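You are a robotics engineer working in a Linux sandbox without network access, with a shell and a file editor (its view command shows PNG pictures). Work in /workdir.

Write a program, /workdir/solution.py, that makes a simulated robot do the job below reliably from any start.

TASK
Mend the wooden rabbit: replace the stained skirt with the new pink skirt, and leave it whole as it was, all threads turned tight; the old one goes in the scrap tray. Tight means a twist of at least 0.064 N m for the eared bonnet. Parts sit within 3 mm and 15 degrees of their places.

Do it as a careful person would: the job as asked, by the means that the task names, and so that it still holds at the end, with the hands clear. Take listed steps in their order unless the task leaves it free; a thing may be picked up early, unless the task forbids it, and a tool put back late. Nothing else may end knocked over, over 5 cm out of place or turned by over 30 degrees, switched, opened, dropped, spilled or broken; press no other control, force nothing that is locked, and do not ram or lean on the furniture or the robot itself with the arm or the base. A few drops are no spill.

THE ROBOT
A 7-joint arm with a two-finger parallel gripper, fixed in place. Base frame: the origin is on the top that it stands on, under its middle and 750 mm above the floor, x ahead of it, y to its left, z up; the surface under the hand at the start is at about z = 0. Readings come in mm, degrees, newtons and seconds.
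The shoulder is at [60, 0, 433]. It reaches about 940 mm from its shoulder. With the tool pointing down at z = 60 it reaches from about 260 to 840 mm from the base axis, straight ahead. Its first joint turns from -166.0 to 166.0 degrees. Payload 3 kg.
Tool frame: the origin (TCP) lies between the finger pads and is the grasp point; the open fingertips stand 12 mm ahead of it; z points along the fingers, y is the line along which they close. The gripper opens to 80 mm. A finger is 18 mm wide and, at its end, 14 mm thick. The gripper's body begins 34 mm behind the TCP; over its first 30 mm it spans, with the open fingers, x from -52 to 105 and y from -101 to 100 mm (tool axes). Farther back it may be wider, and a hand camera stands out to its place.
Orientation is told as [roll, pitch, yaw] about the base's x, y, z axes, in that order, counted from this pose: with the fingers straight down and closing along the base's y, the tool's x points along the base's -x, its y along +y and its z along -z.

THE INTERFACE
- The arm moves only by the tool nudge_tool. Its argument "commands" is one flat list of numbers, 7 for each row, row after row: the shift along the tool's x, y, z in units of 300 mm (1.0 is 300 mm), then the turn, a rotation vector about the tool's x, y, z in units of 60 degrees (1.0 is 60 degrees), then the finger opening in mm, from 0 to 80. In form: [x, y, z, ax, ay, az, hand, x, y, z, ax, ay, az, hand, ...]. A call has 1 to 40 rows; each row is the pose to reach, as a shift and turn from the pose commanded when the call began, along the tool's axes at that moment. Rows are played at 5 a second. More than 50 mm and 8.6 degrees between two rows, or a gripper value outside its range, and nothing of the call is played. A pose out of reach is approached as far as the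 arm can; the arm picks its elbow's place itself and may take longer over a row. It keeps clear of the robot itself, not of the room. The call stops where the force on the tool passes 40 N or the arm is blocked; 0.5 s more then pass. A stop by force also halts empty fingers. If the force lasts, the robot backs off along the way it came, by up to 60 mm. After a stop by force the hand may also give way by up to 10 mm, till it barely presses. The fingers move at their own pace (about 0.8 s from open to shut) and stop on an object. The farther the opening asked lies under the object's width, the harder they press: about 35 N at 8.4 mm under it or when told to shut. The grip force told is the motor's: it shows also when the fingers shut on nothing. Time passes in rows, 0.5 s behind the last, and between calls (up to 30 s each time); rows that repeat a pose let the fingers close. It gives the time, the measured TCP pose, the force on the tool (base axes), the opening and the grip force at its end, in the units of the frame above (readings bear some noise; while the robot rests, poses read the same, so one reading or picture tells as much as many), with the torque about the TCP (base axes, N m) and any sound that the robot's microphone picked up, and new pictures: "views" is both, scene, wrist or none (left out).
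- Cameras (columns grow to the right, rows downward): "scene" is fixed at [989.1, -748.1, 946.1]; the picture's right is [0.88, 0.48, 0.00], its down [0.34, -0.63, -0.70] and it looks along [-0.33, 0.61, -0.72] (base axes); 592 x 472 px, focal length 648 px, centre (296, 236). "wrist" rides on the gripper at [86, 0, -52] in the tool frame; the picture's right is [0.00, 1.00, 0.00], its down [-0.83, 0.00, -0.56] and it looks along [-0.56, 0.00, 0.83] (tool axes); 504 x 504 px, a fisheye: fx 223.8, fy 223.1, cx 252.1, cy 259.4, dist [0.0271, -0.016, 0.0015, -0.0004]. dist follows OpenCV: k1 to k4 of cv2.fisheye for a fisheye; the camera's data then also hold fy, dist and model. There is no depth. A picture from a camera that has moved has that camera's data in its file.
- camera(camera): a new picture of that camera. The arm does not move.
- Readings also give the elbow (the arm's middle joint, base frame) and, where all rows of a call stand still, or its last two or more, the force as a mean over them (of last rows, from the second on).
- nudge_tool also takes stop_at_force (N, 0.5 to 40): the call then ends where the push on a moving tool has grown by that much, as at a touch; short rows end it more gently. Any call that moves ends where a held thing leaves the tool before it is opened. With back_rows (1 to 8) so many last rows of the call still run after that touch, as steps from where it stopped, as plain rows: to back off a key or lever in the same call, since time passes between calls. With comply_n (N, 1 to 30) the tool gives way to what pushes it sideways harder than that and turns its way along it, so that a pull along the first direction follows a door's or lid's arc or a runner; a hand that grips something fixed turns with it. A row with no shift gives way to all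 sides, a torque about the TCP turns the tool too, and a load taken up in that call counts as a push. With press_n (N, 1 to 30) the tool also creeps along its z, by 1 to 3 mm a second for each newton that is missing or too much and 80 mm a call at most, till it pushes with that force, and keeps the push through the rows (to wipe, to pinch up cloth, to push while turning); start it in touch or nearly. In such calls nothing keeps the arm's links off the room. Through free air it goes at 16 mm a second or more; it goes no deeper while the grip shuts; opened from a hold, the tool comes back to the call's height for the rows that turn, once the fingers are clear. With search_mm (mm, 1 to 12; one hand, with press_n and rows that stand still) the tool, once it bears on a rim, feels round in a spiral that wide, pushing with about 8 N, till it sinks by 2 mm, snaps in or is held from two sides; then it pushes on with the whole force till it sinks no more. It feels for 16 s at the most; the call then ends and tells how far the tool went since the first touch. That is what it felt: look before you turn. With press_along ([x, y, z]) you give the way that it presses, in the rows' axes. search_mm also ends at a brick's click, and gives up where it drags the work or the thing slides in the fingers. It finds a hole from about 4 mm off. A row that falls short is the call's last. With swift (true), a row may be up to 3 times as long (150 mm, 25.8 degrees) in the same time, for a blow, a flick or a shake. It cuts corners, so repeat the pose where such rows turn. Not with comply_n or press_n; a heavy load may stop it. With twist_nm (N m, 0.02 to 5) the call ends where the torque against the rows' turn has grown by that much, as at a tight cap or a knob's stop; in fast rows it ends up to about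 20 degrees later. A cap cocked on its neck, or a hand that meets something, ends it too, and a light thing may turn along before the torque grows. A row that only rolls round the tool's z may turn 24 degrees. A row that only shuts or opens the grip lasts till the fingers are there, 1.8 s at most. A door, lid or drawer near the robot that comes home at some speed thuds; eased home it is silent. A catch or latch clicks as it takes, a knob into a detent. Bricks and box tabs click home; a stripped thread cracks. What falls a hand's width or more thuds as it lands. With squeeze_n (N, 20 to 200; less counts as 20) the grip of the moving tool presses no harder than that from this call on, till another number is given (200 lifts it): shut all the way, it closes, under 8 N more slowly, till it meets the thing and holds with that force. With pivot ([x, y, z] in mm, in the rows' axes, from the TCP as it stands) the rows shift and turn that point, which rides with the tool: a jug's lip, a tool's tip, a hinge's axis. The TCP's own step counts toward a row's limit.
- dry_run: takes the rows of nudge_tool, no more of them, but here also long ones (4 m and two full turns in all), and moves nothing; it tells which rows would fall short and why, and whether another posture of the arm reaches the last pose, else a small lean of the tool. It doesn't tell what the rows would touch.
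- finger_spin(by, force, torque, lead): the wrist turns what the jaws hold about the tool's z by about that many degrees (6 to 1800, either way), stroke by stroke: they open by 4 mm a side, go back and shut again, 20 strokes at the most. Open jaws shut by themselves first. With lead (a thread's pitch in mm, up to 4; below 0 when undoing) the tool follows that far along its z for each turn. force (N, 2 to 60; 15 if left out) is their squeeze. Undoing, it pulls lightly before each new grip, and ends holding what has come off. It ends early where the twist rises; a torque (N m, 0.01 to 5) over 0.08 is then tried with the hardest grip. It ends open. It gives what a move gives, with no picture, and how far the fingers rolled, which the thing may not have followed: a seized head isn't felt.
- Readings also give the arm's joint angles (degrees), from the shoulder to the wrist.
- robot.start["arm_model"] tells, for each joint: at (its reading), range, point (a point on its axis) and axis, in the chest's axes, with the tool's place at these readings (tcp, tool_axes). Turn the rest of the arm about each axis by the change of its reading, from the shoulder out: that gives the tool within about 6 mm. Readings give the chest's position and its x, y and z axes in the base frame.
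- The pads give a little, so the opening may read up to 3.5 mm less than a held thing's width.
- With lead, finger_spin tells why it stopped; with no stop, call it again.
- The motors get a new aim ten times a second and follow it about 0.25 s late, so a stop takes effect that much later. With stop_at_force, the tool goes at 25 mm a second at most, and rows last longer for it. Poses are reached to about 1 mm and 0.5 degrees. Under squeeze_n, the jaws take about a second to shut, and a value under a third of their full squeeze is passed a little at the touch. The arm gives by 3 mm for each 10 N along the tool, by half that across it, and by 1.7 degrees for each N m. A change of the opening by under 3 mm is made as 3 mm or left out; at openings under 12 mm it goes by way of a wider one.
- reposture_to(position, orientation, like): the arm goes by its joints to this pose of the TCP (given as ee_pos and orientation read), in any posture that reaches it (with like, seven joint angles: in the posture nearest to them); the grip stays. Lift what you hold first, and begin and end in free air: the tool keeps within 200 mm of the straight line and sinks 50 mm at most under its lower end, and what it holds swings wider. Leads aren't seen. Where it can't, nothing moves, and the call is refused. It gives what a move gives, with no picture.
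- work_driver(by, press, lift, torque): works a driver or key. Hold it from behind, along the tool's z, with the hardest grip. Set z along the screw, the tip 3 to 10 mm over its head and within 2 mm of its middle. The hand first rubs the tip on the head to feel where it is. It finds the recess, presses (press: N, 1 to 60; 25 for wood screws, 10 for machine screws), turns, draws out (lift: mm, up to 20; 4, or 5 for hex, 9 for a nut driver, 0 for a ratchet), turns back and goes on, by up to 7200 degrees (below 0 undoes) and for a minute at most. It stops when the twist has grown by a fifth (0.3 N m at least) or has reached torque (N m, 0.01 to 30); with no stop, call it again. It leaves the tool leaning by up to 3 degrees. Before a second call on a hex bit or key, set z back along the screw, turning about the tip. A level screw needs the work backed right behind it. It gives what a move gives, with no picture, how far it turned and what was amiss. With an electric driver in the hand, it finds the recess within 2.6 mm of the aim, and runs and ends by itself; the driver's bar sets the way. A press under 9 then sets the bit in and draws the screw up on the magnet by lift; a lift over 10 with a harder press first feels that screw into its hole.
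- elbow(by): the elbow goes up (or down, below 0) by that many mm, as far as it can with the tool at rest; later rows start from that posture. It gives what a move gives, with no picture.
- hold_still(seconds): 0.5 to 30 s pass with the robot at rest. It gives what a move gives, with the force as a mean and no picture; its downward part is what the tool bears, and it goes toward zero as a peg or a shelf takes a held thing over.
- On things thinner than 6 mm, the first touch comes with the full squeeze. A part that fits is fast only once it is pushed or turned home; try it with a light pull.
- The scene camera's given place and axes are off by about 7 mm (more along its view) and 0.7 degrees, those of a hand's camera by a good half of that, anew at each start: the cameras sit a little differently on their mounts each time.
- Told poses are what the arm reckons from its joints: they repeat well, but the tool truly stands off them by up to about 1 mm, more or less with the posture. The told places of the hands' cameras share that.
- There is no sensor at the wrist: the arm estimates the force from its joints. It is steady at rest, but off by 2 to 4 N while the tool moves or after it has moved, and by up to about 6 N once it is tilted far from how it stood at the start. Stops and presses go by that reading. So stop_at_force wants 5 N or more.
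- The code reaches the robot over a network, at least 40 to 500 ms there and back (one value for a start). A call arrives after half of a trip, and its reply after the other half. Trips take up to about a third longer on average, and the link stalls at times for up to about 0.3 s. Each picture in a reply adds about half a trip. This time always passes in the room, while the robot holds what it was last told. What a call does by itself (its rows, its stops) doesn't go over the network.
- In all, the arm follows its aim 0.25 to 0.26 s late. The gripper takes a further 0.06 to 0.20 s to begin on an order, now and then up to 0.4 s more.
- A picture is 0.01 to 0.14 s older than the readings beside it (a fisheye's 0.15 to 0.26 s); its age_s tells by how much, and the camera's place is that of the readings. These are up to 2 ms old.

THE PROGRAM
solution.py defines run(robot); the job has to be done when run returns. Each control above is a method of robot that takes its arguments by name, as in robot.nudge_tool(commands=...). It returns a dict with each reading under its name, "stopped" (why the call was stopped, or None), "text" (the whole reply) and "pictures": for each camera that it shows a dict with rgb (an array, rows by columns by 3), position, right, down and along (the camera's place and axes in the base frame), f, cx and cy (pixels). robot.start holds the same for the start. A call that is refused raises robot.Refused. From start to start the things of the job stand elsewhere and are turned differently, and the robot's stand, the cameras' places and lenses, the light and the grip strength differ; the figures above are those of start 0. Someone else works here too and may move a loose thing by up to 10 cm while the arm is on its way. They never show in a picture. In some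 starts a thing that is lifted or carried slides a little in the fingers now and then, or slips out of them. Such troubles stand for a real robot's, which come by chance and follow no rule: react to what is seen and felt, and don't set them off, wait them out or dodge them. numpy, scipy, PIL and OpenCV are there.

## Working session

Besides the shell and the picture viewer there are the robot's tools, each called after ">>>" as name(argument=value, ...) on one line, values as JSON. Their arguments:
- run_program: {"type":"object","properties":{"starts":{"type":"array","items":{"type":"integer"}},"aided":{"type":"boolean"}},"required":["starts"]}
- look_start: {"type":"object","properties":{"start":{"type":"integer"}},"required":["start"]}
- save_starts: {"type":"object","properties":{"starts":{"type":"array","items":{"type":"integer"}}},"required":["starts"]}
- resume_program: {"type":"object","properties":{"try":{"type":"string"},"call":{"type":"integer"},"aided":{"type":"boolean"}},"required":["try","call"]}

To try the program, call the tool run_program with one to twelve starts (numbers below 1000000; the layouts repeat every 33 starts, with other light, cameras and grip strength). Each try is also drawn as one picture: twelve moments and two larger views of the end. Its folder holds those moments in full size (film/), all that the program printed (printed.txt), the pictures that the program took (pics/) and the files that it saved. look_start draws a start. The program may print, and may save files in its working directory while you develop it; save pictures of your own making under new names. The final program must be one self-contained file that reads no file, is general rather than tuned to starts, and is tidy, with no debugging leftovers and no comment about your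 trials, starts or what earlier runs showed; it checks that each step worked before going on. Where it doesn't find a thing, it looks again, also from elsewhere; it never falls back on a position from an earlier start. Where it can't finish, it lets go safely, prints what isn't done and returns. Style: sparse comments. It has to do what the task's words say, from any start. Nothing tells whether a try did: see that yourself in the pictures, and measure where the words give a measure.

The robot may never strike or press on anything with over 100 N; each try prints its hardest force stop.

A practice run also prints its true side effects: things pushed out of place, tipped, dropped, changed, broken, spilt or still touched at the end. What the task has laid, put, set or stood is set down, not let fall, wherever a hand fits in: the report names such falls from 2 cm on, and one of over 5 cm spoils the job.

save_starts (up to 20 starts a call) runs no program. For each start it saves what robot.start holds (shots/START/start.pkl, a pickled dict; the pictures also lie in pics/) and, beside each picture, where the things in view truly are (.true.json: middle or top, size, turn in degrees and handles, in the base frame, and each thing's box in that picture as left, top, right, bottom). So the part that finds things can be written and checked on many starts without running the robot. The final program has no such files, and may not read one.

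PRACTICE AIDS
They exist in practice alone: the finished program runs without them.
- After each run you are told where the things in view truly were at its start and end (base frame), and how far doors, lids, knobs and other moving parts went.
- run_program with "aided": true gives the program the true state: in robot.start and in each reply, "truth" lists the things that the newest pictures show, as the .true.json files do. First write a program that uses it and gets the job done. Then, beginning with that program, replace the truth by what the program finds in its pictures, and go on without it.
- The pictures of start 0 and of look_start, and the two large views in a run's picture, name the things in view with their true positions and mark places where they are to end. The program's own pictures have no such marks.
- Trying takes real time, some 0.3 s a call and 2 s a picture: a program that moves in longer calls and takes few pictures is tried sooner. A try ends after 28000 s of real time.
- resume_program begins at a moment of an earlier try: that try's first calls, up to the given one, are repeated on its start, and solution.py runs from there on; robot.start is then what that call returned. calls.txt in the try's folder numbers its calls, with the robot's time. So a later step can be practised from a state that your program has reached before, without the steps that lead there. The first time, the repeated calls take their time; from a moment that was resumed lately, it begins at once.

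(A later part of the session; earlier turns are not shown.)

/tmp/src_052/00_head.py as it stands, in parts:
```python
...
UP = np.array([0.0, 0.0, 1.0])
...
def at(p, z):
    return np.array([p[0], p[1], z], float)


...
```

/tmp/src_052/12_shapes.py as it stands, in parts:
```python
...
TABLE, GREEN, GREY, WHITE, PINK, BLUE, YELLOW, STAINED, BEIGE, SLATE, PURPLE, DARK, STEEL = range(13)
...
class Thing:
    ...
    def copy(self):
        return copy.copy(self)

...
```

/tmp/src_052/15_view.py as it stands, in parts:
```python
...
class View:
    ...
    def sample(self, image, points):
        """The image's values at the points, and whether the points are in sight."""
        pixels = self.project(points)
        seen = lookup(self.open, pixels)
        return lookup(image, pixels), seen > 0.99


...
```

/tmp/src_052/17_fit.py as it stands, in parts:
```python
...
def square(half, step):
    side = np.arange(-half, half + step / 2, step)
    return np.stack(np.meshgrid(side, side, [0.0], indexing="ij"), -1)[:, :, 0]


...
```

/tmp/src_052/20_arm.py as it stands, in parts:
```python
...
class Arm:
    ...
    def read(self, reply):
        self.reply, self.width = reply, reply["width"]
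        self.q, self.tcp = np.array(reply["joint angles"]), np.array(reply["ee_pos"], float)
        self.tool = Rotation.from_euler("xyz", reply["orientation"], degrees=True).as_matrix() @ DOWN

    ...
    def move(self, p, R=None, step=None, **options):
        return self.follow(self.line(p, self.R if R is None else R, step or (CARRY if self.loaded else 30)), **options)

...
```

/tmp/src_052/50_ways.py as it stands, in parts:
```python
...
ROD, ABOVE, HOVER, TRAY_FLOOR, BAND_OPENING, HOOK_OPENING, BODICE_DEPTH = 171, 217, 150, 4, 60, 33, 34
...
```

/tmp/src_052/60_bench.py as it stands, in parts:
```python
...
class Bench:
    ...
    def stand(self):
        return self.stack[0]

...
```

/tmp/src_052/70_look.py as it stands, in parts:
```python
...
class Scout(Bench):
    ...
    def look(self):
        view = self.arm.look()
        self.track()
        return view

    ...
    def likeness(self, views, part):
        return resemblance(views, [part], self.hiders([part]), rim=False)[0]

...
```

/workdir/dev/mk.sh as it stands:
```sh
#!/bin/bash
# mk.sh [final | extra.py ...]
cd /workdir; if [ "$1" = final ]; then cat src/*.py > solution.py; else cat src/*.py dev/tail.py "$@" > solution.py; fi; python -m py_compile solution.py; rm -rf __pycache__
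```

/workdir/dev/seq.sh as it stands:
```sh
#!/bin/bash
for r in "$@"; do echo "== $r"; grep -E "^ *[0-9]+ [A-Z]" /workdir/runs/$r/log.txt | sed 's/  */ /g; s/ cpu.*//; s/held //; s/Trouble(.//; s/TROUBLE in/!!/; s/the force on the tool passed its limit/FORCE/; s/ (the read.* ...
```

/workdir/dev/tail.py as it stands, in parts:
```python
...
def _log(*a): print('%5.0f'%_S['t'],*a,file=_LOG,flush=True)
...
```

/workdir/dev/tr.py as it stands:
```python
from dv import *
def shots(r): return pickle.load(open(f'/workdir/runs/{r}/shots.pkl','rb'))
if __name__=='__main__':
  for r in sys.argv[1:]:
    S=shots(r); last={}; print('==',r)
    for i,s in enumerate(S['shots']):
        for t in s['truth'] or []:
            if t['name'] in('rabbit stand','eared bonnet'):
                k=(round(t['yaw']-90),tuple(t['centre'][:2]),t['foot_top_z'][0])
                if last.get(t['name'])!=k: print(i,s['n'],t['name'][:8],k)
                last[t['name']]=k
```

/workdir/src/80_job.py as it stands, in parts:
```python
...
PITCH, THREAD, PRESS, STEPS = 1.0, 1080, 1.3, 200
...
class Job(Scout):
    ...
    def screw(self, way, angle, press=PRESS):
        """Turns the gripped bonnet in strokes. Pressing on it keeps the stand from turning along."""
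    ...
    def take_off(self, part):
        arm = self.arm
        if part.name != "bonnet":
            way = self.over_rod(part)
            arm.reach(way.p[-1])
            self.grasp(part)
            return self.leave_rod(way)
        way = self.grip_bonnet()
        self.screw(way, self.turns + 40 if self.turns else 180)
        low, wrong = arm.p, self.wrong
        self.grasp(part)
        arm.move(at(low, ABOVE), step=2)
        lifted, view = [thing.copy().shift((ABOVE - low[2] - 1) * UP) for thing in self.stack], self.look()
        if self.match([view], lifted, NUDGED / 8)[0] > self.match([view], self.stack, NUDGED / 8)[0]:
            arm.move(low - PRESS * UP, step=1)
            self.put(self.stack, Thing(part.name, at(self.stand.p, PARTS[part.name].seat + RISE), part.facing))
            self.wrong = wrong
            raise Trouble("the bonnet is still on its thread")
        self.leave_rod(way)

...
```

View /workdir/view/m.png

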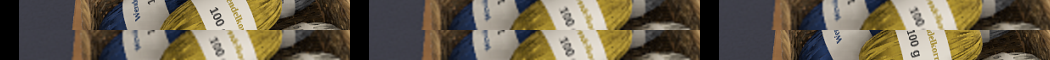

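View /workdir/view/n.png

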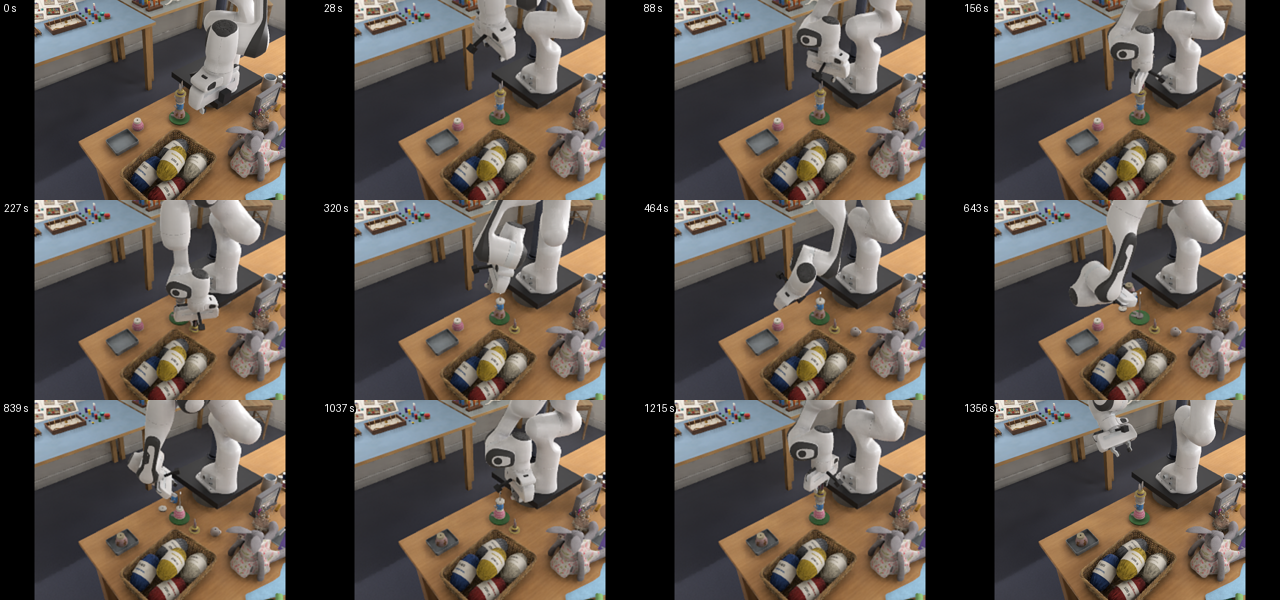

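```bash
cd /workdir; python - <<'EOF'
p='src/80_job.py'; s=open(p).read()
old=s[s.index("        lifted, view = [thing.copy()"):s.index("            arm.move(low - PRESS * UP, step=1)")]
new='''        if self.hangs():
            arm.move(at(low, ABOVE), step=2)
'''
s=s.replace(old,new)
s=s.replace("self.screw(way, self.turns + 40 if self.turns else 180)","self.screw(way, self.turns + 90 if self.turns else 180)")
open(p,'w').write(s)
p='src/70_look.py'; s=open(p).read()
s+='''
    def hangs(self):
        """Moves the lifted hand a little aside; tells whether the stand's green disc goes along."""
        first = self.look()
        self.arm.move(self.arm.p + 15 * self.arm.R[:, 1], step=2)
        second, grid = self.look(), square(72, 3) + at(self.stand.p, 9)
        before = first.sample(first.likeness(GREEN), grid)[0]
        stayed, followed = (np.abs(second.sample(second.likeness(GREEN), grid + shift)[0] - before).sum()
                            for shift in (0, second.origin - first.origin))
        return followed < stayed
'''
open(p,'w').write(s)
EOF
cat dev/throw.py | head -50; grep -n "def _wrap\|def _log\|^def \|^for \|^_" dev/tail.py | head -50; cat src/40_plan.py
```

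```text
import os as _os
_START=int(_os.getcwd().split('start')[-1]) if 'start' in _os.getcwd() else -1
_CAP=2300
def _HOOK(j):
    if _S['t']>_CAP: _log('TIME CAP'); print('TIME CAP'); return False
    todo=_PLAN.get(_START,{})
    if j.held and not j.upset and not j.lost and j.fit_grip and j.held.name in todo and j.held.name==j.next_part():
        part=j.held; dip,height=todo.pop(part.name); arm=j.arm; _log('DROP',part.name,dip,height)
        pose=landing(part,j.grip,[dip])[1].shift(height*UP); others=j.besides(part)
        G=j.room.grid[::4,::4].reshape(-1,3); room=np.minimum(j.room.inland[j.room.cells(G)],np.min([t.footprint(G) for t in others],0)+20)
        G,room=G[np.argsort(-room)[:40]],np.sort(room)[::-1][:40]
        ways=[table_way(j.grip,pose.copy().shift(g,turn(h*UP)),-r/15) for g,r in zip(G,room) for h in range(0,360,30)]
        ways=j.planner.rank(ways,others,80,load=35,limit=150)
        if not ways: _log('DROP impossible'); return None
        way=j.go(ways); arm.reach(way.p[2]); arm.least=-1; arm.fingers(80); j.track(); j.lose(j.held); j.held=None; j.upset=True; return True
6:_N={'rabbit stand':'stand','pink skirt':'pink skirt','stained skirt':'stained skirt','blue bodice':'bodice','ruff collar':'collar','wooden rabbit head':'head','eared bonnet':'bonnet'}
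7:_LOG=open('log.txt','w'); _SHOTS=[]; _S={'truth':{}, 'job':None,'t':0}
8:def _log(*a): print('%5.0f'%_S['t'],*a,file=_LOG,flush=True)
9:def _note(reply):
18:def _err(th):
37:_match=Scout.match
38:def _match2(self,views,group,play,*a,**k):
43:def _quiet(name,tell):
51:_quiet('check_grip',lambda s,r,a:s.held); _quiet('lying',lambda s,r,a:r[1]); _quiet('seated',lambda s,r,a:r[1]); _quiet('locate',lambda s,r,a:a[0][0])
53:_search=search
54:def search(views,group,*a,**k):
56:def _wrap(cls,name):
63:for _n in ('survey','take_off','park','scrap','fetch','put_on','recover','drag','thread','find','tighten','turn_back','inspect','give_up'):
65:_go=Scout.go
66:def _go2(self,ways):
70:_init=Job.__init__
71:def _init2(self,robot):
79:_run=run
80:def run(robot):
87:_STATES=[]; _RESUME=None; _HOOK=None
88:_FLAGS=('heading','turns','upset','fit_grip','tight','unchecked')
89:def _pack(j):
93:def _unpack(j,D,n):
102:_step=Job.step
103:def _step2(self):


# ---------------------------------------------------------------- choosing postures

@dataclass
class Way:
    """Poses for the hand to follow from free air, with the arm's postures along them."""
    choice: object
    cost: float
    p: np.ndarray
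    R: np.ndarray
    q: np.ndarray = None


def tightness(gap):
    return 8 * np.exp(-np.maximum(gap, 0) / 10)


def between(values, count=3):
    """The values along axis 1 with further ones in between."""
    steps = np.arange((values.shape[1] - 1) * count + 1) / count
    return np.einsum("ij,nj...->ni...", np.maximum(1 - np.abs(steps[:, None] - np.arange(values.shape[1])), 0), values)


class Planner:
    def __init__(self, arm, room):
        self.arm, self.kin, self.room, self.failed = arm, arm.kin, room, []

    def shunned(self, q):
        """The cost of postures like those of a way that has failed."""
        return sum(9 * np.exp(-np.abs(q - old.q)[..., :6].max((-1, -2)) / 20) for old in self.failed if old.q.shape == q.shape[-2:])

    def hand_gaps(self, p, R, things, opening, load=0):
        closing = [(0, side * (opening / 2 - 10), 3, 9) for side in (-1, 1)]
        hand = np.vstack([hand_spheres(opening), closing, WRIST_SPHERES, (0, 0, 0, load)])
        return self.room.gaps(p[..., None, :] + hand[:, :3] @ R.swapaxes(-1, -2), hand[:, 3], things).min(-1)

    def clearance(self, q, things, opening=80, handled=()):
        """How far the arm stays from the room, the things and itself. The hand may be near `handled` things."""
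        centres, radii = self.kin.spheres(q, opening)
        links, hand = slice(4, len(LINK_SPHERES)), slice(len(LINK_SPHERES), None)
        arm = self.room.gaps(centres[:, links], radii[links], [*things, *handled])
        return np.min([np.minimum(arm, centres[:, links, 2] - radii[links]).min(1) - 5,
                       self.room.gaps(centres[:, hand], radii[hand], things).min(1),
                       self.kin.self_gap(centres, radii) - 8], 0)

    def rank(self, ways, things, opening=80, handled=(), load=0, limit=50, least=2):
        """Gives the ways postures and sorts them by room and reach; drops those that can't be gone."""
        if not ways:
            return []
        costs, p, R = (np.array([getattr(way, key) for way in ways], float) for key in ("cost", "p", "R"))
        wrists = np.linalg.norm(p - 215 * R[..., 2] - self.kin.shoulder, axis=-1)
        strain = np.exp((wrists.max(1) - 690) / 30) + np.exp((280 - wrists.min(1)) / 50)
        picks = np.argsort(costs + strain)[:25 * limit]
        gaps = self.hand_gaps(between(p[picks]), between(R[picks]), things, opening, load).min(1)
        order = np.argsort((costs + strain)[picks] + tightness(gaps) + 1e6 * (gaps <= least))[:min(limit, (gaps > least).sum())]
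        if not len(order):
            return []
        count, mid, picks = p.shape[1], p.shape[1] // 2, picks[order]
        seeds = np.concatenate([self.kin.seeds(p[picks, mid]), np.tile(self.arm.q, (len(picks), 1, 1))], 1)
        picks, gaps = np.repeat(picks, seeds.shape[1]), np.repeat(gaps[order], seeds.shape[1])
        q = np.zeros((len(picks), count, 7))
        q[:, mid], good = self.kin.inverse(p[picks, mid], R[picks, mid], seeds.reshape(-1, 7), settle=22)
        for i in [*range(mid + 1, count), *range(mid - 1, -1, -1), None]:
            picks, gaps, q = picks[good], gaps[good], q[good]
            if not len(picks):
                return []
            if i is not None:
                q[:, i], good = self.kin.inverse(p[picks, i], R[picks, i], q[:, i - np.sign(i - mid)])
        gaps = np.minimum(gaps, self.clearance(q.reshape(-1, 7), things, opening, handled).reshape(-1, count).min(1))
        margins = self.kin.margin(q).min(1)
        costs = (costs[picks] + tightness(gaps) + 8 * np.exp(-margins / 7) + np.abs(q[:, 0] - self.arm.q)[:, :6].max(1) / 120
                 + np.abs(np.diff(q[..., :6], axis=1)).max(-1, initial=0).sum(1) / 150 + self.shunned(q))
        return [replace(ways[picks[i]], cost=costs[i], p=p[picks[i]], R=R[picks[i]], q=q[i])
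                for i in np.argsort(costs) if gaps[i] > least and margins[i] > min(least + 1, 3)]

    def clashes(self, parts, ways):
        """What it costs to have each of the poses of a part standing in each of the ways."""
        places, gaps = np.array([part.middle[:2] for part in parts]), []
        for way in ways:
            centres, radii = self.kin.spheres(way.q, 76)
            spheres = np.vstack([np.c_[centres.reshape(-1, 3), np.tile(radii, len(way.q))], (*way.p[-1], 30)])
            spheres = spheres[spheres[:, 2] - spheres[:, 3] < 100]
            level = np.maximum(np.linalg.norm(places[:, None] - spheres[:, :2], axis=-1) - parts[0].radius, 0)
            gaps.append((np.hypot(level, np.maximum(spheres[:, 2] - parts[0].height, 0)) - spheres[:, 3]).min(1, initial=99))
        return (tightness(np.array(gaps)) + 25 * (np.array(gaps) < 4)).T

    def route(self, goal, things, load, inland):
        """Postures that lead clear of everything to the goal, or None.

        A load reaches that far round the TCP; it is kept about `inland` mm inside the bare table."""
        begin = self.arm.q

        def room_at(q):
            """The gap to everything, the tool's height, and how far it is inside the bare table."""
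            tcp = self.kin.forward(q)[0]
            gap = np.minimum(self.clearance(q, things), self.room.gaps(tcp, load, things))
            return np.stack([gap, tcp[:, 2], self.room.inland[self.room.cells(tcp)]], -1)

        def length(a, b):
            return np.linalg.norm(a - b, axis=-1)

        def clear(a, b):
            q = np.linspace(a, b, 27, axis=-2)[..., 1:-1, :].reshape(-1, 7)
            gap = np.min(at_ends[:, :1] - 1 + 0.25 * length(q, ends[:, None]), 0)
            room = room_at(q)
            return ((room[:, 0] >= np.minimum(gap, 20)) & (room[:, 1:] >= wanted).all(1)).reshape(-1, 25).all(1)

        ends = np.array([begin, goal])
        at_ends = room_at(ends)
        wanted = np.minimum((95, inland), at_ends[:, 1:].min(0) - 10)
        if clear(begin, goal)[0]:
            return [goal]
        spread = np.linspace(8, 45, 300)[:, None] * np.random.default_rng(0).normal(size=(3, 300, 7))
        vias = np.vstack([(begin + goal) / 2 + spread[0], begin + spread[1] / 2, goal + spread[2] / 2])
        vias = np.clip(vias, self.kin.limits[:, 0] + 8, self.kin.limits[:, 1] - 8)
        vias = vias[(room_at(vias) >= (35, 105, wanted[1])).all(1)]
        vias = vias[np.argsort(length(begin, vias) + length(vias, goal))[:250]]
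        if not len(vias):
            return None
        outward, inward = clear(begin, vias), clear(vias, goal)
        if (outward & inward).any():
            return [vias[outward & inward][0], goal]
        first, second = (vias[i] for i in np.nonzero(outward[:, None] & inward))
        picks = np.argsort(length(begin, first) + 2 * length(first, second) + length(second, goal))[:250]
        picks = picks[clear(first[picks], second[picks])] if len(picks) else picks
        return [first[picks[0]], second[picks[0]], goal] if len(picks) else None
```

```bash
cd /workdir; sed -n 9,17p dev/tail.py; cat > dev/plan.py <<'EOF'
_PLAN={}
_HANG={210,211}
_hook0=_HOOK
def _HOOK(j):
    if _START in _HANG:
        if j.stack and not _S.get('hang'): _S['hang']=1; j.turns=THREAD-200
        if j.stack and len(j.stack)<5: return False
    return _hook0(j)
_hangs=Scout.hangs
def _hangs2(self):
    views=[]; look=self.look
    self.look=lambda: views.append(look()) or views[-1]
    r=_hangs(self); del self.look
    a,b=views; grid=square(72,3)+at(self.stand.p,9); before=a.sample(a.likeness(GREEN),grid)[0]
    _log('HANGS',r,[round(float(np.abs(b.sample(b.likeness(GREEN),grid+s)[0]-before).sum())) for s in (0,b.origin-a.origin)]); return r
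Scout.hangs=_hangs2
_note0=_note; _YARN=[]
def _note(reply):
    r=_note0(reply)
    for t in reply.get('truth') or []:
        if ('yarn' in t['name'] or 'basket' in t['name'] or 'rabbit doll' in t['name']) and 'centre' in t:
            c=np.array(t['centre'][:3],float); same=[y for y in _YARN if y[0]==t['name'] and np.linalg.norm(y[1]-c)<45]
            if not same: _YARN.append([t['name'],c])
            elif np.linalg.norm(same[0][1]-c)>2.5: _log('MOVED',t['name'],same[0][1],c); same[0][1]=c
    return r
EOF
dev/mk.sh dev/throw.py dev/plan.py; grep -n "_note(" dev/tail.py | head
```

```text
def _note(reply):
    _S['t']=reply.get('time',_S['t'])
    if reply.get('pictures'):
        _S['truth']={}
        for t in reply.get('truth') or []:
            n=_N.get(t['name'])
            if n:
                f=t['yaw']-90; off={'bodice':4.0,'head':3.7}.get(n,0)
                _S['truth'][n]=(at(np.array(t['centre'])-off*ray(f)*(t['tilt']<15),t['foot_top_z'][0]),f,t['tilt'],np.array(t['centre']))
9:def _note(reply):
28:            s.n+=1; _note(r)
81:    _note(robot.start)
```

>>> run_program(starts=[203,206,209,210,211,212,213,214,215], aided=true)

```text
start 203: the program ran to its end; ended at 1252 s after 599 calls; force stops 0; side effects: none; picture: runs/053_start203/film.png
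truly, at the start (base frame, mm): rabbit stand middle [697.0, -44.0, 86.0], turned 92.0 degrees; pink skirt middle [585.0, -176.0, 25.0], turned -127.0 degrees; blue bodice middle [700.0, -44.0, 91.0], turned 92.0 degrees; ruff collar middle [697.0, -44.0, 115.0], turned 92.0 degrees; wooden rabbit head middle [700.0, -44.0, 140.0], turned 92.0 degrees; eared bonnet middle [697.0, -44.0, 194.0], turned 92.0 degrees; stained skirt middle [697.0, -44.0, 47.0], turned 92.0 degrees; scrap tray top [660.0, 125.0, 4.0], turned 90.0 degrees; ball of yarn middle [379.0, 67.0, 104.0], turned -70.0 degrees; ball of yarn middle [427.0, 153.0, 55.0], turned 99.0 degrees; ball of yarn middle [448.0, 1.0, 49.0], turned -83.0 degrees; wicker basket middle [390.0, 70.0, 43.0], turned -82.0 degrees; ball of yarn middle [320.0, 137.0, 48.0], turned -94.0 degrees; ball of yarn middle [337.0, -14.0, 53.0], turned 110.0 degrees; doll ear middle [269.0, -163.0, 224.0], turned to 0.1 degrees (shut -60.0, open 60.0); scrap tray middle [660.0, 125.0, 11.0], turned 90.0 degrees
truly, at the end (base frame, mm): rabbit stand middle [705.0, -44.0, 86.0], turned 73.0 degrees; pink skirt middle [705.0, -44.0, 47.0], turned 14.0 degrees; blue bodice middle [708.0, -45.0, 91.0], turned 73.0 degrees; ruff collar middle [705.0, -44.0, 115.0], turned 78.0 degrees; wooden rabbit head middle [708.0, -45.0, 140.0], turned 72.0 degrees; eared bonnet middle [705.0, -44.0, 194.0], turned 73.0 degrees; stained skirt middle [658.0, 129.0, 29.0], turned 113.0 degrees; scrap tray top [660.0, 125.0, 4.0], turned 90.0 degrees; scrap tray middle [660.0, 125.0, 11.0], turned 90.0 degrees; ball of yarn middle [427.0, 153.0, 55.0], turned 99.0 degrees; ball of yarn middle [448.0, 1.0, 49.0], turned -83.0 degrees; ball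 of yarn middle [379.0, 67.0, 104.0], turned -70.0 degrees; wicker basket middle [390.0, 70.0, 43.0], turned -82.0 degrees
truly, parts that move: doll ear turns from -60 (shut) to 60 (open) degrees: 0.1 at the start, 0.1 to 0.1 on the way, 0.1 at the end; doll ear turns from -60 (shut) to 60 (open) degrees: 0.1 at the start, 0.1 to 0.1 on the way, 0.1 at the end; doll ear turns from -60 (shut) to 60 (open) degrees: 0.1 at the start, 0.1 to 0.1 on the way, 0.1 at the end; far doll arm turns from -40 (shut) to 170 (open) degrees: 0 at the start, 0 to 0 on the way, 0 at the end; doll leg turns from -12 (shut) to 85 (open) degrees: -0.1 at the start, -0.1 to -0.1 on the way, -0.1 at the end
Setback: the stained skirt is not where it was.

start 206: the program ran to its end; ended at 1253 s after 599 calls; force stops 0; side effects: none; picture: runs/053_start206/film.png
truly, at the start (base frame, mm): rabbit stand middle [332.0, -31.0, 86.0], turned -16.0 degrees; pink skirt middle [261.0, 160.0, 25.0], turned 66.0 degrees; blue bodice middle [331.0, -34.0, 91.0], turned -16.0 degrees; ruff collar middle [332.0, -31.0, 115.0], turned -16.0 degrees; wooden rabbit head middle [331.0, -34.0, 140.0], turned -16.0 degrees; eared bonnet middle [332.0, -31.0, 194.0], turned -16.0 degrees; stained skirt middle [332.0, -31.0, 47.0], turned -16.0 degrees; scrap tray top [575.0, -10.0, 4.0], turned 0.0 degrees; ball of yarn middle [451.0, 202.0, 49.0], turned -173.0 degrees; ball of yarn middle [517.0, 270.0, 104.0], turned -160.0 degrees; scrap tray middle [575.0, -10.0, 11.0], turned 0.0 degrees; ball of yarn middle [603.0, 223.0, 55.0], turned 9.0 degrees; wicker basket middle [520.0, 260.0, 43.0], turned -172.0 degrees; ball of yarn middle [436.0, 313.0, 53.0], turned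 20.0 degrees; doll ear middle [287.0, 381.0, 224.0], turned to 0.1 degrees (shut -60.0, open 60.0); ball of yarn middle [587.0, 330.0, 48.0], turned 176.0 degrees
truly, at the end (base frame, mm): rabbit stand middle [332.0, -29.0, 86.0], turned -25.0 degrees; pink skirt middle [332.0, -28.0, 47.0], turned 32.0 degrees; blue bodice middle [330.0, -32.0, 91.0], turned -22.0 degrees; ruff collar middle [333.0, -29.0, 115.0], turned -22.0 degrees; wooden rabbit head middle [331.0, -32.0, 140.0], turned -23.0 degrees; eared bonnet middle [332.0, -29.0, 194.0], turned -25.0 degrees; stained skirt middle [577.0, -14.0, 29.0], turned -66.0 degrees; scrap tray top [575.0, -10.0, 4.0], turned 0.0 degrees; scrap tray middle [575.0, -10.0, 11.0], turned 0.0 degrees
truly, parts that move: doll ear turns from -60 (shut) to 60 (open) degrees: 0.1 at the start, 0.1 to 0.1 on the way, 0.1 at the end; far doll arm turns from -40 (shut) to 170 (open) degrees: 0 at the start, 0 to 0 on the way, 0 at the end; near doll arm turns from -40 (shut) to 170 (open) degrees: 0 at the start, 0 to 0 on the way, 0 at the end

start 209: the program ran to its end; ended at 1735 s after 753 calls; force stops 0; side effects: none; picture: runs/053_start209/film.png
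truly, at the start (base frame, mm): rabbit stand middle [28.0, -265.0, 86.0], turned -68.0 degrees; pink skirt middle [-50.0, -462.0, 25.0], turned 9.0 degrees; blue bodice middle [24.0, -266.0, 91.0], turned -68.0 degrees; ruff collar middle [28.0, -265.0, 115.0], turned -68.0 degrees; wooden rabbit head middle [24.0, -266.0, 140.0], turned -68.0 degrees; eared bonnet middle [28.0, -265.0, 194.0], turned -68.0 degrees; stained skirt middle [28.0, -265.0, 47.0], turned -68.0 degrees; scrap tray top [-10.0, -575.0, 4.0], turned -90.0 degrees; doll ear middle [381.0, -287.0, 224.0], turned to 0.1 degrees (shut -60.0, open 60.0); doll ear middle [455.0, -289.0, 224.0], turned to 0.1 degrees (shut -60.0, open 60.0); ball of yarn middle [271.0, -517.0, 104.0], turned 110.0 degrees; ball of yarn middle [313.0, -436.0, 53.0], turned -70.0 degrees; felt rabbit doll middle [420.0, -239.0, 106.0], turned 90.0 degrees; far doll arm middle [353.0, -241.0, 67.0], turned to 0.0 degrees (shut -40.0, open 170.0); ball of yarn middle [202.0, -451.0, 49.0], turned 97.0 degrees; near doll arm middle [485.0, -245.0, 67.0], turned to 0.0 degrees (shut -40.0, open 170.0)
truly, at the end (base frame, mm): rabbit stand middle [30.0, -264.0, 86.0], turned -74.0 degrees; pink skirt middle [29.0, -265.0, 47.0], turned 126.0 degrees; blue bodice middle [26.0, -266.0, 91.0], turned -74.0 degrees; ruff collar middle [29.0, -265.0, 115.0], turned -74.0 degrees; wooden rabbit head middle [26.0, -266.0, 140.0], turned -75.0 degrees; eared bonnet middle [30.0, -264.0, 194.0], turned -75.0 degrees; stained skirt middle [-13.0, -577.0, 29.0], turned -83.0 degrees; scrap tray top [-10.0, -575.0, 4.0], turned -90.0 degrees; ball of yarn middle [202.0, -451.0, 49.0], turned 97.0 degrees
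truly, parts that move: doll ear turns from -60 (shut) to 60 (open) degrees: 0.1 at the start, 0.1 to 0.1 on the way, 0.1 at the end; doll ear turns from -60 (shut) to 60 (open) degrees: 0.1 at the start, 0.1 to 0.1 on the way, 0.1 at the end; far doll arm turns from -40 (shut) to 170 (open) degrees: 0 at the start, 0 to 0 on the way, 0 at the end; near doll arm turns from -40 (shut) to 170 (open) degrees: 0 at the start, 0 to 0 on the way, 0 at the end; doll ear turns from -60 (shut) to 60 (open) degrees: 0.1 at the start, 0.1 to 0.1 on the way, 0.1 at the end; doll leg turns from -12 (shut) to 85 (open) degrees: -0.1 at the start, -0.1 to -0.1 on the way, -0.1 at the end
Setback: the tray is not where it was.
Setback: the part slipped in the fingers.

start 210: the program ran to its end; ended at 335 s after 172 calls; force stops 0; side effects: bunny head is still touched; picture: runs/053_start210/film.png
truly, at the start (base frame, mm): rabbit stand middle [716.0, -28.0, 86.0], turned 85.0 degrees; pink skirt middle [596.0, -4.0, 25.0], turned 35.0 degrees; blue bodice middle [720.0, -29.0, 91.0], turned 85.0 degrees; ruff collar middle [716.0, -28.0, 115.0], turned 85.0 degrees; wooden rabbit head middle [720.0, -29.0, 140.0], turned 85.0 degrees; eared bonnet middle [716.0, -28.0, 194.0], turned 85.0 degrees; stained skirt middle [716.0, -28.0, 47.0], turned 85.0 degrees; scrap tray top [660.0, 125.0, 4.0], turned 90.0 degrees; ball of yarn middle [379.0, 67.0, 104.0], turned -70.0 degrees; doll ear middle [269.0, -163.0, 224.0], turned to 0.1 degrees (shut -60.0, open 60.0); ball of yarn middle [448.0, 1.0, 49.0], turned -83.0 degrees; doll ear middle [195.0, -161.0, 224.0], turned to 0.1 degrees (shut -60.0, open 60.0); ball of yarn middle [427.0, 153.0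, 55.0], turned 99.0 degrees; ball of yarn middle [337.0, -14.0, 53.0], turned 110.0 degrees; wicker basket middle [390.0, 70.0, 43.0], turned -82.0 degrees; ball of yarn middle [320.0, 137.0, 48.0], turned -94.0 degrees
truly, at the end (base frame, mm): rabbit stand middle [716.0, -29.0, 86.0], turned 85.0 degrees; pink skirt middle [596.0, -4.0, 25.0], turned 35.0 degrees; blue bodice middle [720.0, -29.0, 91.0], turned 85.0 degrees; ruff collar middle [716.0, -29.0, 115.0], turned 85.0 degrees; wooden rabbit head middle [660.0, -24.0, 216.0], turned 85.0 degrees; eared bonnet middle [641.0, -404.0, 33.0], turned -90.0 degrees; stained skirt middle [716.0, -29.0, 47.0], turned 85.0 degrees; scrap tray top [660.0, 125.0, 4.0], turned 90.0 degrees; scrap tray middle [660.0, 125.0, 11.0], turned 90.0 degrees; ball of yarn middle [448.0, 1.0, 49.0], turned -83.0 degrees; ball of yarn middle [379.0, 67.0, 104.0], turned -70.0 degrees; ball of yarn middle [427.0, 153.0, 55.0], turned 99.0 degrees; wicker basket middle [390.0, 70.0, 43.0], turned -82.0 degrees; ball of yarn middle [337.0, -14.0, 53.0], turned 110.0 degrees; ball of yarn middle [320.0, 137.0, 48.0], turned -94.0 degrees; far doll arm middle [297.0, -209.0, 67.0], turned to 0.0 degrees (shut -40.0, open 170.0)
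truly, parts that move: doll ear turns from -60 (shut) to 60 (open) degrees: 0.1 at the start, 0.1 to 0.1 on the way, 0.1 at the end; doll ear turns from -60 (shut) to 60 (open) degrees: 0.1 at the start, 0.1 to 0.1 on the way, 0.1 at the end; doll ear turns from -60 (shut) to 60 (open) degrees: 0.1 at the start, 0.1 to 0.1 on the way, 0.1 at the end; far doll arm turns from -40 (shut) to 170 (open) degrees: 0 at the start, 0 to 0 on the way, 0 at the end
Setback: the bonnet is still on its thread.

start 211: the program ran to its end; ended at 319 s after 168 calls; force stops 0; side effects: bunny head is still touched; picture: runs/053_start211/film.png
truly, at the start (base frame, mm): rabbit stand middle [405.0, 10.0, 86.0], turned -39.0 degrees; pink skirt middle [216.0, -70.0, 25.0], turned 156.0 degrees; blue bodice middle [402.0, 7.0, 91.0], turned -39.0 degrees; ruff collar middle [405.0, 10.0, 115.0], turned -39.0 degrees; wooden rabbit head middle [402.0, 7.0, 140.0], turned -39.0 degrees; eared bonnet middle [405.0, 10.0, 194.0], turned -39.0 degrees; stained skirt middle [405.0, 10.0, 47.0], turned -39.0 degrees; scrap tray top [575.0, -10.0, 4.0], turned 0.0 degrees; scrap tray middle [575.0, -10.0, 11.0], turned 0.0 degrees; ball of yarn middle [517.0, 270.0, 104.0], turned -160.0 degrees; ball of yarn middle [451.0, 202.0, 49.0], turned -173.0 degrees; ball of yarn middle [603.0, 223.0, 55.0], turned 9.0 degrees; wicker basket middle [520.0, 260.0, 43.0], turned -172.0 degrees; ball of yarn middle [436.0, 313.0, 53.0], turned 20.0 degrees; ball of yarn middle [587.0, 330.0, 48.0], turned 176.0 degrees
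truly, at the end (base frame, mm): rabbit stand middle [404.0, 10.0, 86.0], turned -38.0 degrees; pink skirt middle [216.0, -70.0, 25.0], turned 156.0 degrees; blue bodice middle [402.0, 7.0, 91.0], turned -38.0 degrees; ruff collar middle [404.0, 10.0, 115.0], turned -38.0 degrees; wooden rabbit head middle [438.0, 55.0, 216.0], turned -38.0 degrees; eared bonnet middle [649.0, 79.0, 33.0], turned 110.0 degrees; stained skirt middle [404.0, 10.0, 47.0], turned -38.0 degrees; scrap tray top [575.0, -10.0, 4.0], turned 0.0 degrees; ball of yarn middle [451.0, 202.0, 49.0], turned -173.0 degrees; ball of yarn middle [517.0, 270.0, 104.0], turned -160.0 degrees; scrap tray middle [575.0, -10.0, 11.0], turned 0.0 degrees; ball of yarn middle [603.0, 223.0, 55.0], turned 9.0 degrees; wicker basket middle [520.0, 260.0, 43.0], turned -172.0 degrees; ball of yarn middle [436.0, 313.0, 53.0], turned 20.0 degrees; ball of yarn middle [587.0, 330.0, 48.0], turned 176.0 degrees; far doll arm middle [241.0, 353.0, 67.0], turned to 0.0 degrees (shut -40.0, open 170.0)
truly, parts that move: doll ear turns from -60 (shut) to 60 (open) degrees: 0.1 at the start, 0.1 to 0.1 on the way, 0.1 at the end; doll ear turns from -60 (shut) to 60 (open) degrees: 0.1 at the start, 0.1 to 0.1 on the way, 0.1 at the end; doll ear turns from -60 (shut) to 60 (open) degrees: 0.1 at the start, 0.1 to 0.1 on the way, 0.1 at the end; far doll arm turns from -40 (shut) to 170 (open) degrees: 0 at the start, 0 to 0 on the way, 0 at the end
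Setback: the bonnet is still on its thread.

start 212: the program ran to its end; ended at 975 s after 529 calls; force stops 0; side effects: none; picture: runs/053_start212/film.png
truly, at the start (base frame, mm): rabbit stand middle [701.0, -180.0, 86.0], turned 71.0 degrees; pink skirt middle [654.0, -34.0, 25.0], turned 14.0 degrees; blue bodice middle [705.0, -181.0, 91.0], turned 71.0 degrees; ruff collar middle [701.0, -180.0, 115.0], turned 71.0 degrees; wooden rabbit head middle [705.0, -181.0, 140.0], turned 71.0 degrees; eared bonnet middle [701.0, -180.0, 194.0], turned 71.0 degrees; stained skirt middle [701.0, -180.0, 47.0], turned 71.0 degrees; scrap tray top [660.0, 125.0, 4.0], turned 90.0 degrees; doll ear middle [269.0, -163.0, 224.0], turned to 0.1 degrees (shut -60.0, open 60.0); doll ear middle [195.0, -161.0, 224.0], turned to 0.1 degrees (shut -60.0, open 60.0); far doll arm middle [297.0, -209.0, 67.0], turned to 0.0 degrees (shut -40.0, open 170.0); felt rabbit doll middle [230.0, -211.0, 106.0], turned -90.0 degrees; lace roll middle [335.0, -299.0, 18.0], turned -90.0 degrees; grey ribbon roll middle [310.0, -285.0, 20.0], turned -90.0 degrees; ball of yarn middle [337.0, -14.0, 53.0], turned 110.0 degrees; doll skirt middle [227.0, -235.0, 50.0], its own corners [[177.0, -216.0, 6.0], [168.0, -348.0, 36.0], [268.0, -344.0, 33.0], [278.0, -169.0, 11.0]], 49% lying open
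truly, at the end (base frame, mm): rabbit stand middle [699.0, -183.0, 86.0], turned 57.0 degrees; pink skirt middle [700.0, -183.0, 47.0], turned -25.0 degrees; blue bodice middle [703.0, -185.0, 91.0], turned 57.0 degrees; ruff collar middle [699.0, -183.0, 115.0], turned 58.0 degrees; wooden rabbit head middle [702.0, -185.0, 140.0], turned 57.0 degrees; eared bonnet middle [699.0, -183.0, 194.0], turned 57.0 degrees; stained skirt middle [674.0, 115.0, 29.0], turned 156.0 degrees; scrap tray top [660.0, 125.0, 4.0], turned 90.0 degrees; scrap tray middle [660.0, 125.0, 11.0], turned 90.0 degrees; ball of yarn middle [448.0, 1.0, 49.0], turned -83.0 degrees
truly, parts that move: doll ear turns from -60 (shut) to 60 (open) degrees: 0.1 at the start, 0.1 to 0.1 on the way, 0.1 at the end; doll ear turns from -60 (shut) to 60 (open) degrees: 0.1 at the start, 0.1 to 0.1 on the way, 0.1 at the end; far doll arm turns from -40 (shut) to 170 (open) degrees: 0 at the start, 0 to 0 on the way, 0 at the end; doll ear turns from -60 (shut) to 60 (open) degrees: 0.1 at the start, 0.1 to 0.1 on the way, 0.1 at the end; doll leg turns from -12 (shut) to 85 (open) degrees: -0.1 at the start, -0.1 to -0.1 on the way, -0.1 at the end

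start 213: the program ran to its end; ended at 1333 s after 780 calls; force stops 0; side effects: none; picture: runs/053_start213/film.png
truly, at the start (base frame, mm): rabbit stand middle [269.0, 188.0, 86.0], turned 52.0 degrees; pink skirt middle [146.0, 225.0, 25.0], turned -22.0 degrees; blue bodice middle [272.0, 186.0, 91.0], turned 52.0 degrees; ruff collar middle [269.0, 188.0, 115.0], turned 52.0 degrees; wooden rabbit head middle [272.0, 185.0, 140.0], turned 52.0 degrees; eared bonnet middle [269.0, 188.0, 194.0], turned 52.0 degrees; stained skirt middle [269.0, 188.0, 47.0], turned 52.0 degrees; scrap tray top [343.0, 329.0, 4.0], turned 45.0 degrees; scrap tray middle [343.0, 329.0, 11.0], turned 45.0 degrees; ball of yarn middle [104.0, 486.0, 104.0], turned -115.0 degrees; ball of yarn middle [198.0, 513.0, 55.0], turned 54.0 degrees; ball of yarn middle [105.0, 392.0, 49.0], turned -128.0 degrees
truly, at the end (base frame, mm): rabbit stand middle [273.0, 180.0, 86.0], turned 48.0 degrees; pink skirt middle [273.0, 180.0, 47.0], turned 20.0 degrees; blue bodice middle [276.0, 177.0, 91.0], turned 47.0 degrees; ruff collar middle [274.0, 180.0, 115.0], turned 47.0 degrees; wooden rabbit head middle [277.0, 178.0, 140.0], turned 47.0 degrees; eared bonnet middle [273.0, 180.0, 194.0], turned 46.0 degrees; stained skirt middle [347.0, 311.0, 29.0], turned 11.0 degrees; scrap tray top [343.0, 329.0, 4.0], turned 45.0 degrees; ball of yarn middle [105.0, 392.0, 49.0], turned -128.0 degrees; ball of yarn middle [104.0, 486.0, 104.0], turned -115.0 degrees; scrap tray middle [343.0, 329.0, 11.0], turned 45.0 degrees; ball of yarn middle [198.0, 513.0, 55.0], turned 54.0 degrees; doll ear middle [-137.0, 402.0, 224.0], turned to 0.1 degrees (shut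 -60.0, open 60.0); wicker basket middle [113.0, 481.0, 43.0], turned -127.0 degrees; ball of yarn middle [16.0, 459.0, 53.0], turned 65.0 degrees; ball of yarn middle [111.0, 578.0, 48.0], turned -139.0 degrees
truly, parts that move: doll ear turns from -60 (shut) to 60 (open) degrees: 0.1 at the start, 0.1 to 0.1 on the way, 0.1 at the end; doll ear turns from -60 (shut) to 60 (open) degrees: 0.1 at the start, 0.1 to 0.1 on the way, 0.1 at the end; doll ear turns from -60 (shut) to 60 (open) degrees: 0.1 at the start, 0.1 to 0.1 on the way, 0.1 at the end; far doll arm turns from -40 (shut) to 170 (open) degrees: 0 at the start, 0 to 0 on the way, 0 at the end
Setback: the part would not go down.
Setback: something is in the hand's way.
Setback: the pink skirt has slid in the fingers.
Setback: the pink skirt is not where it was.

start 214: the program ran to its end; ended at 1308 s after 669 calls; force stops 0; side effects: none; picture: runs/053_start214/film.png
truly, at the start (base frame, mm): rabbit stand middle [434.0, 36.0, 86.0], turned 9.0 degrees; pink skirt middle [305.0, 18.0, 25.0], turned 142.0 degrees; blue bodice middle [434.0, 32.0, 91.0], turned 9.0 degrees; ruff collar middle [434.0, 36.0, 115.0], turned 9.0 degrees; wooden rabbit head middle [434.0, 32.0, 140.0], turned 9.0 degrees; eared bonnet middle [434.0, 36.0, 194.0], turned 9.0 degrees; stained skirt middle [434.0, 36.0, 47.0], turned 9.0 degrees; scrap tray top [575.0, -10.0, 4.0], turned 0.0 degrees; ball of yarn middle [517.0, 270.0, 104.0], turned -160.0 degrees; doll ear middle [287.0, 381.0, 224.0], turned to 0.1 degrees (shut -60.0, open 60.0); ball of yarn middle [451.0, 202.0, 49.0], turned -173.0 degrees; ball of yarn middle [436.0, 313.0, 53.0], turned 20.0 degrees; doll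 ear middle [290.0, 454.0, 224.0], turned to 0.1 degrees (shut -60.0, open 60.0); wicker basket middle [520.0, 260.0, 43.0], turned -172.0 degrees; ball of yarn middle [603.0, 223.0, 55.0], turned 9.0 degrees; ball of yarn middle [587.0, 330.0, 48.0], turned 176.0 degrees
truly, at the end (base frame, mm): rabbit stand middle [434.0, 30.0, 86.0], turned 4.0 degrees; pink skirt middle [434.0, 30.0, 47.0], turned 71.0 degrees; blue bodice middle [434.0, 26.0, 91.0], turned 4.0 degrees; ruff collar middle [434.0, 30.0, 115.0], turned 2.0 degrees; wooden rabbit head middle [434.0, 26.0, 140.0], turned 3.0 degrees; eared bonnet middle [434.0, 30.0, 194.0], turned 3.0 degrees; stained skirt middle [578.0, 1.0, 29.0], turned 150.0 degrees; scrap tray top [575.0, -10.0, 4.0], turned 0.0 degrees; scrap tray middle [575.0, -10.0, 11.0], turned 0.0 degrees; ball of yarn middle [451.0, 202.0, 49.0], turned -173.0 degrees; ball of yarn middle [517.0, 270.0, 104.0], turned -160.0 degrees
truly, parts that move: doll ear turns from -60 (shut) to 60 (open) degrees: 0.1 at the start, 0.1 to 0.1 on the way, 0.1 at the end; doll ear turns from -60 (shut) to 60 (open) degrees: 0.1 at the start, 0.1 to 0.1 on the way, 0.1 at the end; doll ear turns from -60 (shut) to 60 (open) degrees: 0.1 at the start, 0.1 to 0.1 on the way, 0.1 at the end; far doll arm turns from -40 (shut) to 170 (open) degrees: 0 at the start, 0 to 0 on the way, 0 at the end
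Setback: the head is not where it was.
Setback: the bonnet is not tight yet.

start 215: the program ran to its end; ended at 1219 s after 614 calls; force stops 0; side effects: none; picture: runs/053_start215/film.png
truly, at the start (base frame, mm): rabbit stand middle [657.0, -56.0, 86.0], turned 29.0 degrees; pink skirt middle [570.0, -184.0, 25.0], turned 13.0 degrees; blue bodice middle [659.0, -59.0, 91.0], turned 29.0 degrees; ruff collar middle [657.0, -56.0, 115.0], turned 29.0 degrees; wooden rabbit head middle [659.0, -59.0, 140.0], turned 29.0 degrees; eared bonnet middle [657.0, -56.0, 194.0], turned 29.0 degrees; stained skirt middle [657.0, -56.0, 47.0], turned 29.0 degrees; scrap tray top [660.0, 125.0, 4.0], turned 90.0 degrees; ball of yarn middle [427.0, 153.0, 55.0], turned 99.0 degrees; ball of yarn middle [379.0, 67.0, 104.0], turned -70.0 degrees; ball of yarn middle [320.0, 137.0, 48.0], turned -94.0 degrees; wicker basket middle [390.0, 70.0, 43.0], turned -82.0 degrees; ball of yarn middle [448.0, 1.0, 49.0], turned -83.0 degrees; scrap tray middle [660.0, 125.0, 11.0], turned 90.0 degrees; ball of yarn middle [337.0, -14.0, 53.0], turned 110.0 degrees
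truly, at the end (base frame, mm): rabbit stand middle [652.0, -56.0, 86.0], turned 23.0 degrees; pink skirt middle [652.0, -56.0, 47.0], turned 115.0 degrees; blue bodice middle [654.0, -59.0, 91.0], turned 24.0 degrees; ruff collar middle [652.0, -56.0, 115.0], turned 25.0 degrees; wooden rabbit head middle [652.0, -59.0, 140.0], turned 15.0 degrees; eared bonnet middle [652.0, -56.0, 194.0], turned 21.0 degrees; stained skirt middle [644.0, 136.0, 29.0], turned 74.0 degrees; scrap tray top [660.0, 125.0, 4.0], turned 90.0 degrees; doll ear middle [269.0, -163.0, 224.0], turned to 0.1 degrees (shut -60.0, open 60.0); ball of yarn middle [448.0, 1.0, 49.0], turned -83.0 degrees; ball of yarn middle [379.0, 67.0, 104.0], turned -70.0 degrees; ball of yarn middle [337.0, -14.0, 53.0], turned 110.0 degrees; wicker basket middle [390.0, 70.0, 43.0], turned -82.0 degrees; ball of yarn middle [427.0, 153.0, 55.0], turned 99.0 degrees; scrap tray middle [660.0, 125.0, 11.0], turned 90.0 degrees; ball of yarn middle [320.0, 137.0, 48.0], turned -94.0 degrees
truly, parts that move: doll ear turns from -60 (shut) to 60 (open) degrees: 0.1 at the start, 0.1 to 0.1 on the way, 0.1 at the end; doll ear turns from -60 (shut) to 60 (open) degrees: 0.1 at the start, 0.1 to 0.1 on the way, 0.1 at the end; doll ear turns from -60 (shut) to 60 (open) degrees: 0.1 at the start, 0.1 to 0.1 on the way, 0.1 at the end; far doll arm turns from -40 (shut) to 170 (open) degrees: 0 at the start, 0 to 0 on the way, 0 at the end; doll leg turns from -12 (shut) to 85 (open) degrees: -0.1 at the start, -0.1 to -0.1 on the way, -0.1 at the end
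Setback: the bonnet is not tight yet.
```

```bash
cd /workdir; grep -h -E "HANGS|MOVED" runs/053_*/log.txt | cut -c1-120; cd dev; for r in 203 206 209 212 213 214 215; do python tr.py 053_start$r 2>&1 | grep -E "rabbit|==" | sed -E 's/^[0-9]+ ([0-9]+) rabbit s /\1:/; s/\.0//g; s/ //g' | tr '\n' ' ' | cut -c1-300; echo; done; cd ..; for r in 213 214 215; do N=2600 dev/seq.sh 053_start$r; done; grep -E "seated .* (head|stand|bonnet)" runs/053_start215/log.txt | cut -c1-110 | awk '{$1=$1}1'
```

```text
  182 HANGS False [39, 332]
  193 HANGS False [37, 374]
  244 HANGS False [40, 374]
  154 HANGS True [308, 17]
  229 HANGS False [41, 359]
  152 HANGS True [399, 30]
  230 HANGS False [55, 389]
  154 HANGS False [46, 331]
  215 HANGS False [43, 348]
  164 HANGS False [41, 355]
  175 HANGS False [46, 381]
==053_start203 1:(2,(697,-44),0) 80:(4,(698,-45),0) 555:(-7,(704,-44),0) 587:(-17,(705,-44),0) 

==053_start206 1:(-106,(332,-31),0) 83:(-104,(332,-30),0) 553:(-105,(332,-30),0) 588:(-115,(332,-29),0) 

==053_start209 1:(-158,(28,-265),0) 107:(-155,(29,-264),0) 703:(-155,(29,-265),0) 742:(-164,(30,-264),0) 

==053_start212 1:(-19,(701,-180),0) 486:(-23,(703,-182),0) 517:(-33,(699,-183),0) 

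==053_start213 1:(-38,(269,188),0) 116:(-37,(269,188),0) 374:(-37,(270,187),0) 429:(-32,(274,181),0) 733:(-34,(274,179),0) 769:(-42,(273,180),0) 

==053_start214 1:(-81,(434,36),0) 75:(-80,(434,36),0) 486:(-80,(435,37),0) 564:(-116,(437,28),0) 595:(-78,(435,29),0) 658:(-86,(434,30),0) 

==053_start215 1:(-61,(657,-56),0) 77:(-56,(658,-55),0) 497:(-104,(650,-55),0) 530:(-58,(651,-55),0) 602:(-67,(652,-56),0) 

== 053_start213
 0 SURVEY; 56 DRAG pink; 85 FIND pink; 114 TAKE_OFF bonnet; 215 HANGS False [43, 348]; 221 PARK bonnet; 265 INSPECT; 284 TAKE_OFF head; 313 PARK head; 351 TAKE_OFF collar; 376 PARK collar; 410 TAKE_OFF bodice; 438 PARK bodice; 471 TAKE_OFF old; 503 SCRAP old; 533 FETCH pink; 559 PARK pink; 598 FETCH pink; 624 PUT_ON pink; 652 !! put_on the part would not go down'); 661 PUT_ON pink; 739 !! put_on something is in the hand's way"); 747 PUT_ON pink; 767 !! put_on the pink has slid in the fingers'; 772 PARK pink; 806 !! park the pink is not where it was'); 812 FIND pink; 840 FETCH pink; 871 PUT_ON pink; 912 FETCH bodice; 934 PUT_ON bodice; 982 FETCH collar; 1006 PUT_ON collar; 1046 FETCH head; 1068 PUT_ON head; 1108 INSPECT; 1124 FETCH bonnet; 1151 PUT_ON bonnet; 1255 INSPECT; 1277 TIGHTEN; 1312 INSPECT; 1333 END;

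== 053_start214
 0 SURVEY; 63 TAKE_OFF bonnet; 164 HANGS False [41, 355]; 171 PARK bonnet; 207 INSPECT; 228 TAKE_OFF head; 262 PARK head; 326 TAKE_OFF collar; 358 PARK collar; 405 TAKE_OFF bodice; 433 PARK bodice; 467 TAKE_OFF old; 501 SCRAP old; 547 FETCH pink; 576 PUT_ON pink; 626 FETCH bodice; 650 PUT_ON bodice; 700 FETCH collar; 725 PUT_ON collar; 783 FETCH head; 792 !! fetch the head is not where it was'); 799 FIND head; 849 FETCH head; 885 PUT_ON head; 966 INSPECT; 983 FETCH bonnet; 1012 PUT_ON bonnet; 1125 INSPECT; 1146 TURN_BACK; 1178 INSPECT; 1197 TIGHTEN; 1229 INSPECT; 1250 !! tighten the bonnet is not tight yet'); 1258 TIGHTEN; 1286 INSPECT; 1308 END;

== 053_start215
 0 SURVEY; 63 TAKE_OFF bonnet; 175 HANGS False [46, 381]; 182 PARK bonnet; 231 INSPECT; 250 TAKE_OFF head; 280 PARK head; 326 TAKE_OFF collar; 358 PARK collar; 393 TAKE_OFF bodice; 423 PARK bodice; 460 TAKE_OFF old; 496 SCRAP old; 527 FETCH pink; 556 PUT_ON pink; 616 FETCH bodice; 645 PUT_ON bodice; 700 FETCH collar; 726 PUT_ON collar; 770 FETCH head; 797 PUT_ON head; 852 INSPECT; 871 FETCH bonnet; 900 PUT_ON bonnet; 1008 INSPECT; 1029 TURN_BACK; 1062 INSPECT; 1087 TIGHTEN; 1123 INSPECT; 1146 !! tighten the bonnet is not tight yet'); 1154 TIGHTEN; 1195 INSPECT; 1219 END;

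250 seated 1.38 1s stand at [658 -54 0] err [0.3 1.1 0.2] f -56 df -1 tilt 0/0
250 seated 1.30 1s head at [658 -54 120] err [0.3 0.7 0.3] f -56 df -0 tilt 0/0
871 seated 1.33 1s stand at [658 -54 0] err [0.4 1.2 0.1] f -56 df -1 tilt 0/0
871 seated 1.31 1s head at [658 -53 120] err [0.5 0.7 0.1] f -58 df 2 tilt 0/0
1029 seated 1.36 1s stand at [651 -54 0] err [ 1. 1. -0.] f -104 df -0 tilt 0/0
1029 seated 1.36 2s bonnet at [651 -55 162] err [0.9 0.4 0.7] f -21 df 0 tilt 0/0
1087 seated 1.40 1s stand at [652 -55 0] err [1.1 0.1 0.3] f -58 df 0 tilt 0/0
1087 seated 1.37 2s bonnet at [652 -55 162] err [ 1.1 -0.2 0.7] f 26 df 0 tilt 0/0
1146 seated 1.40 1s stand at [652 -55 -1] err [ 1.2 0.4 -0.6] f -58 df 0 tilt 0/0
1146 seated 1.34 2s bonnet at [652 -55 161] err [ 1.4 0.1 -0.1] f -18 df 1 tilt 0/0
1219 seated 1.39 1s stand at [652 -55 0] err [0.4 0.6 0.4] f -67 df -1 tilt 0/0
1219 seated 1.35 2s bonnet at [652 -56 162] err [0.4 0.3 0.7] f -69 df 4 tilt 0/0
```

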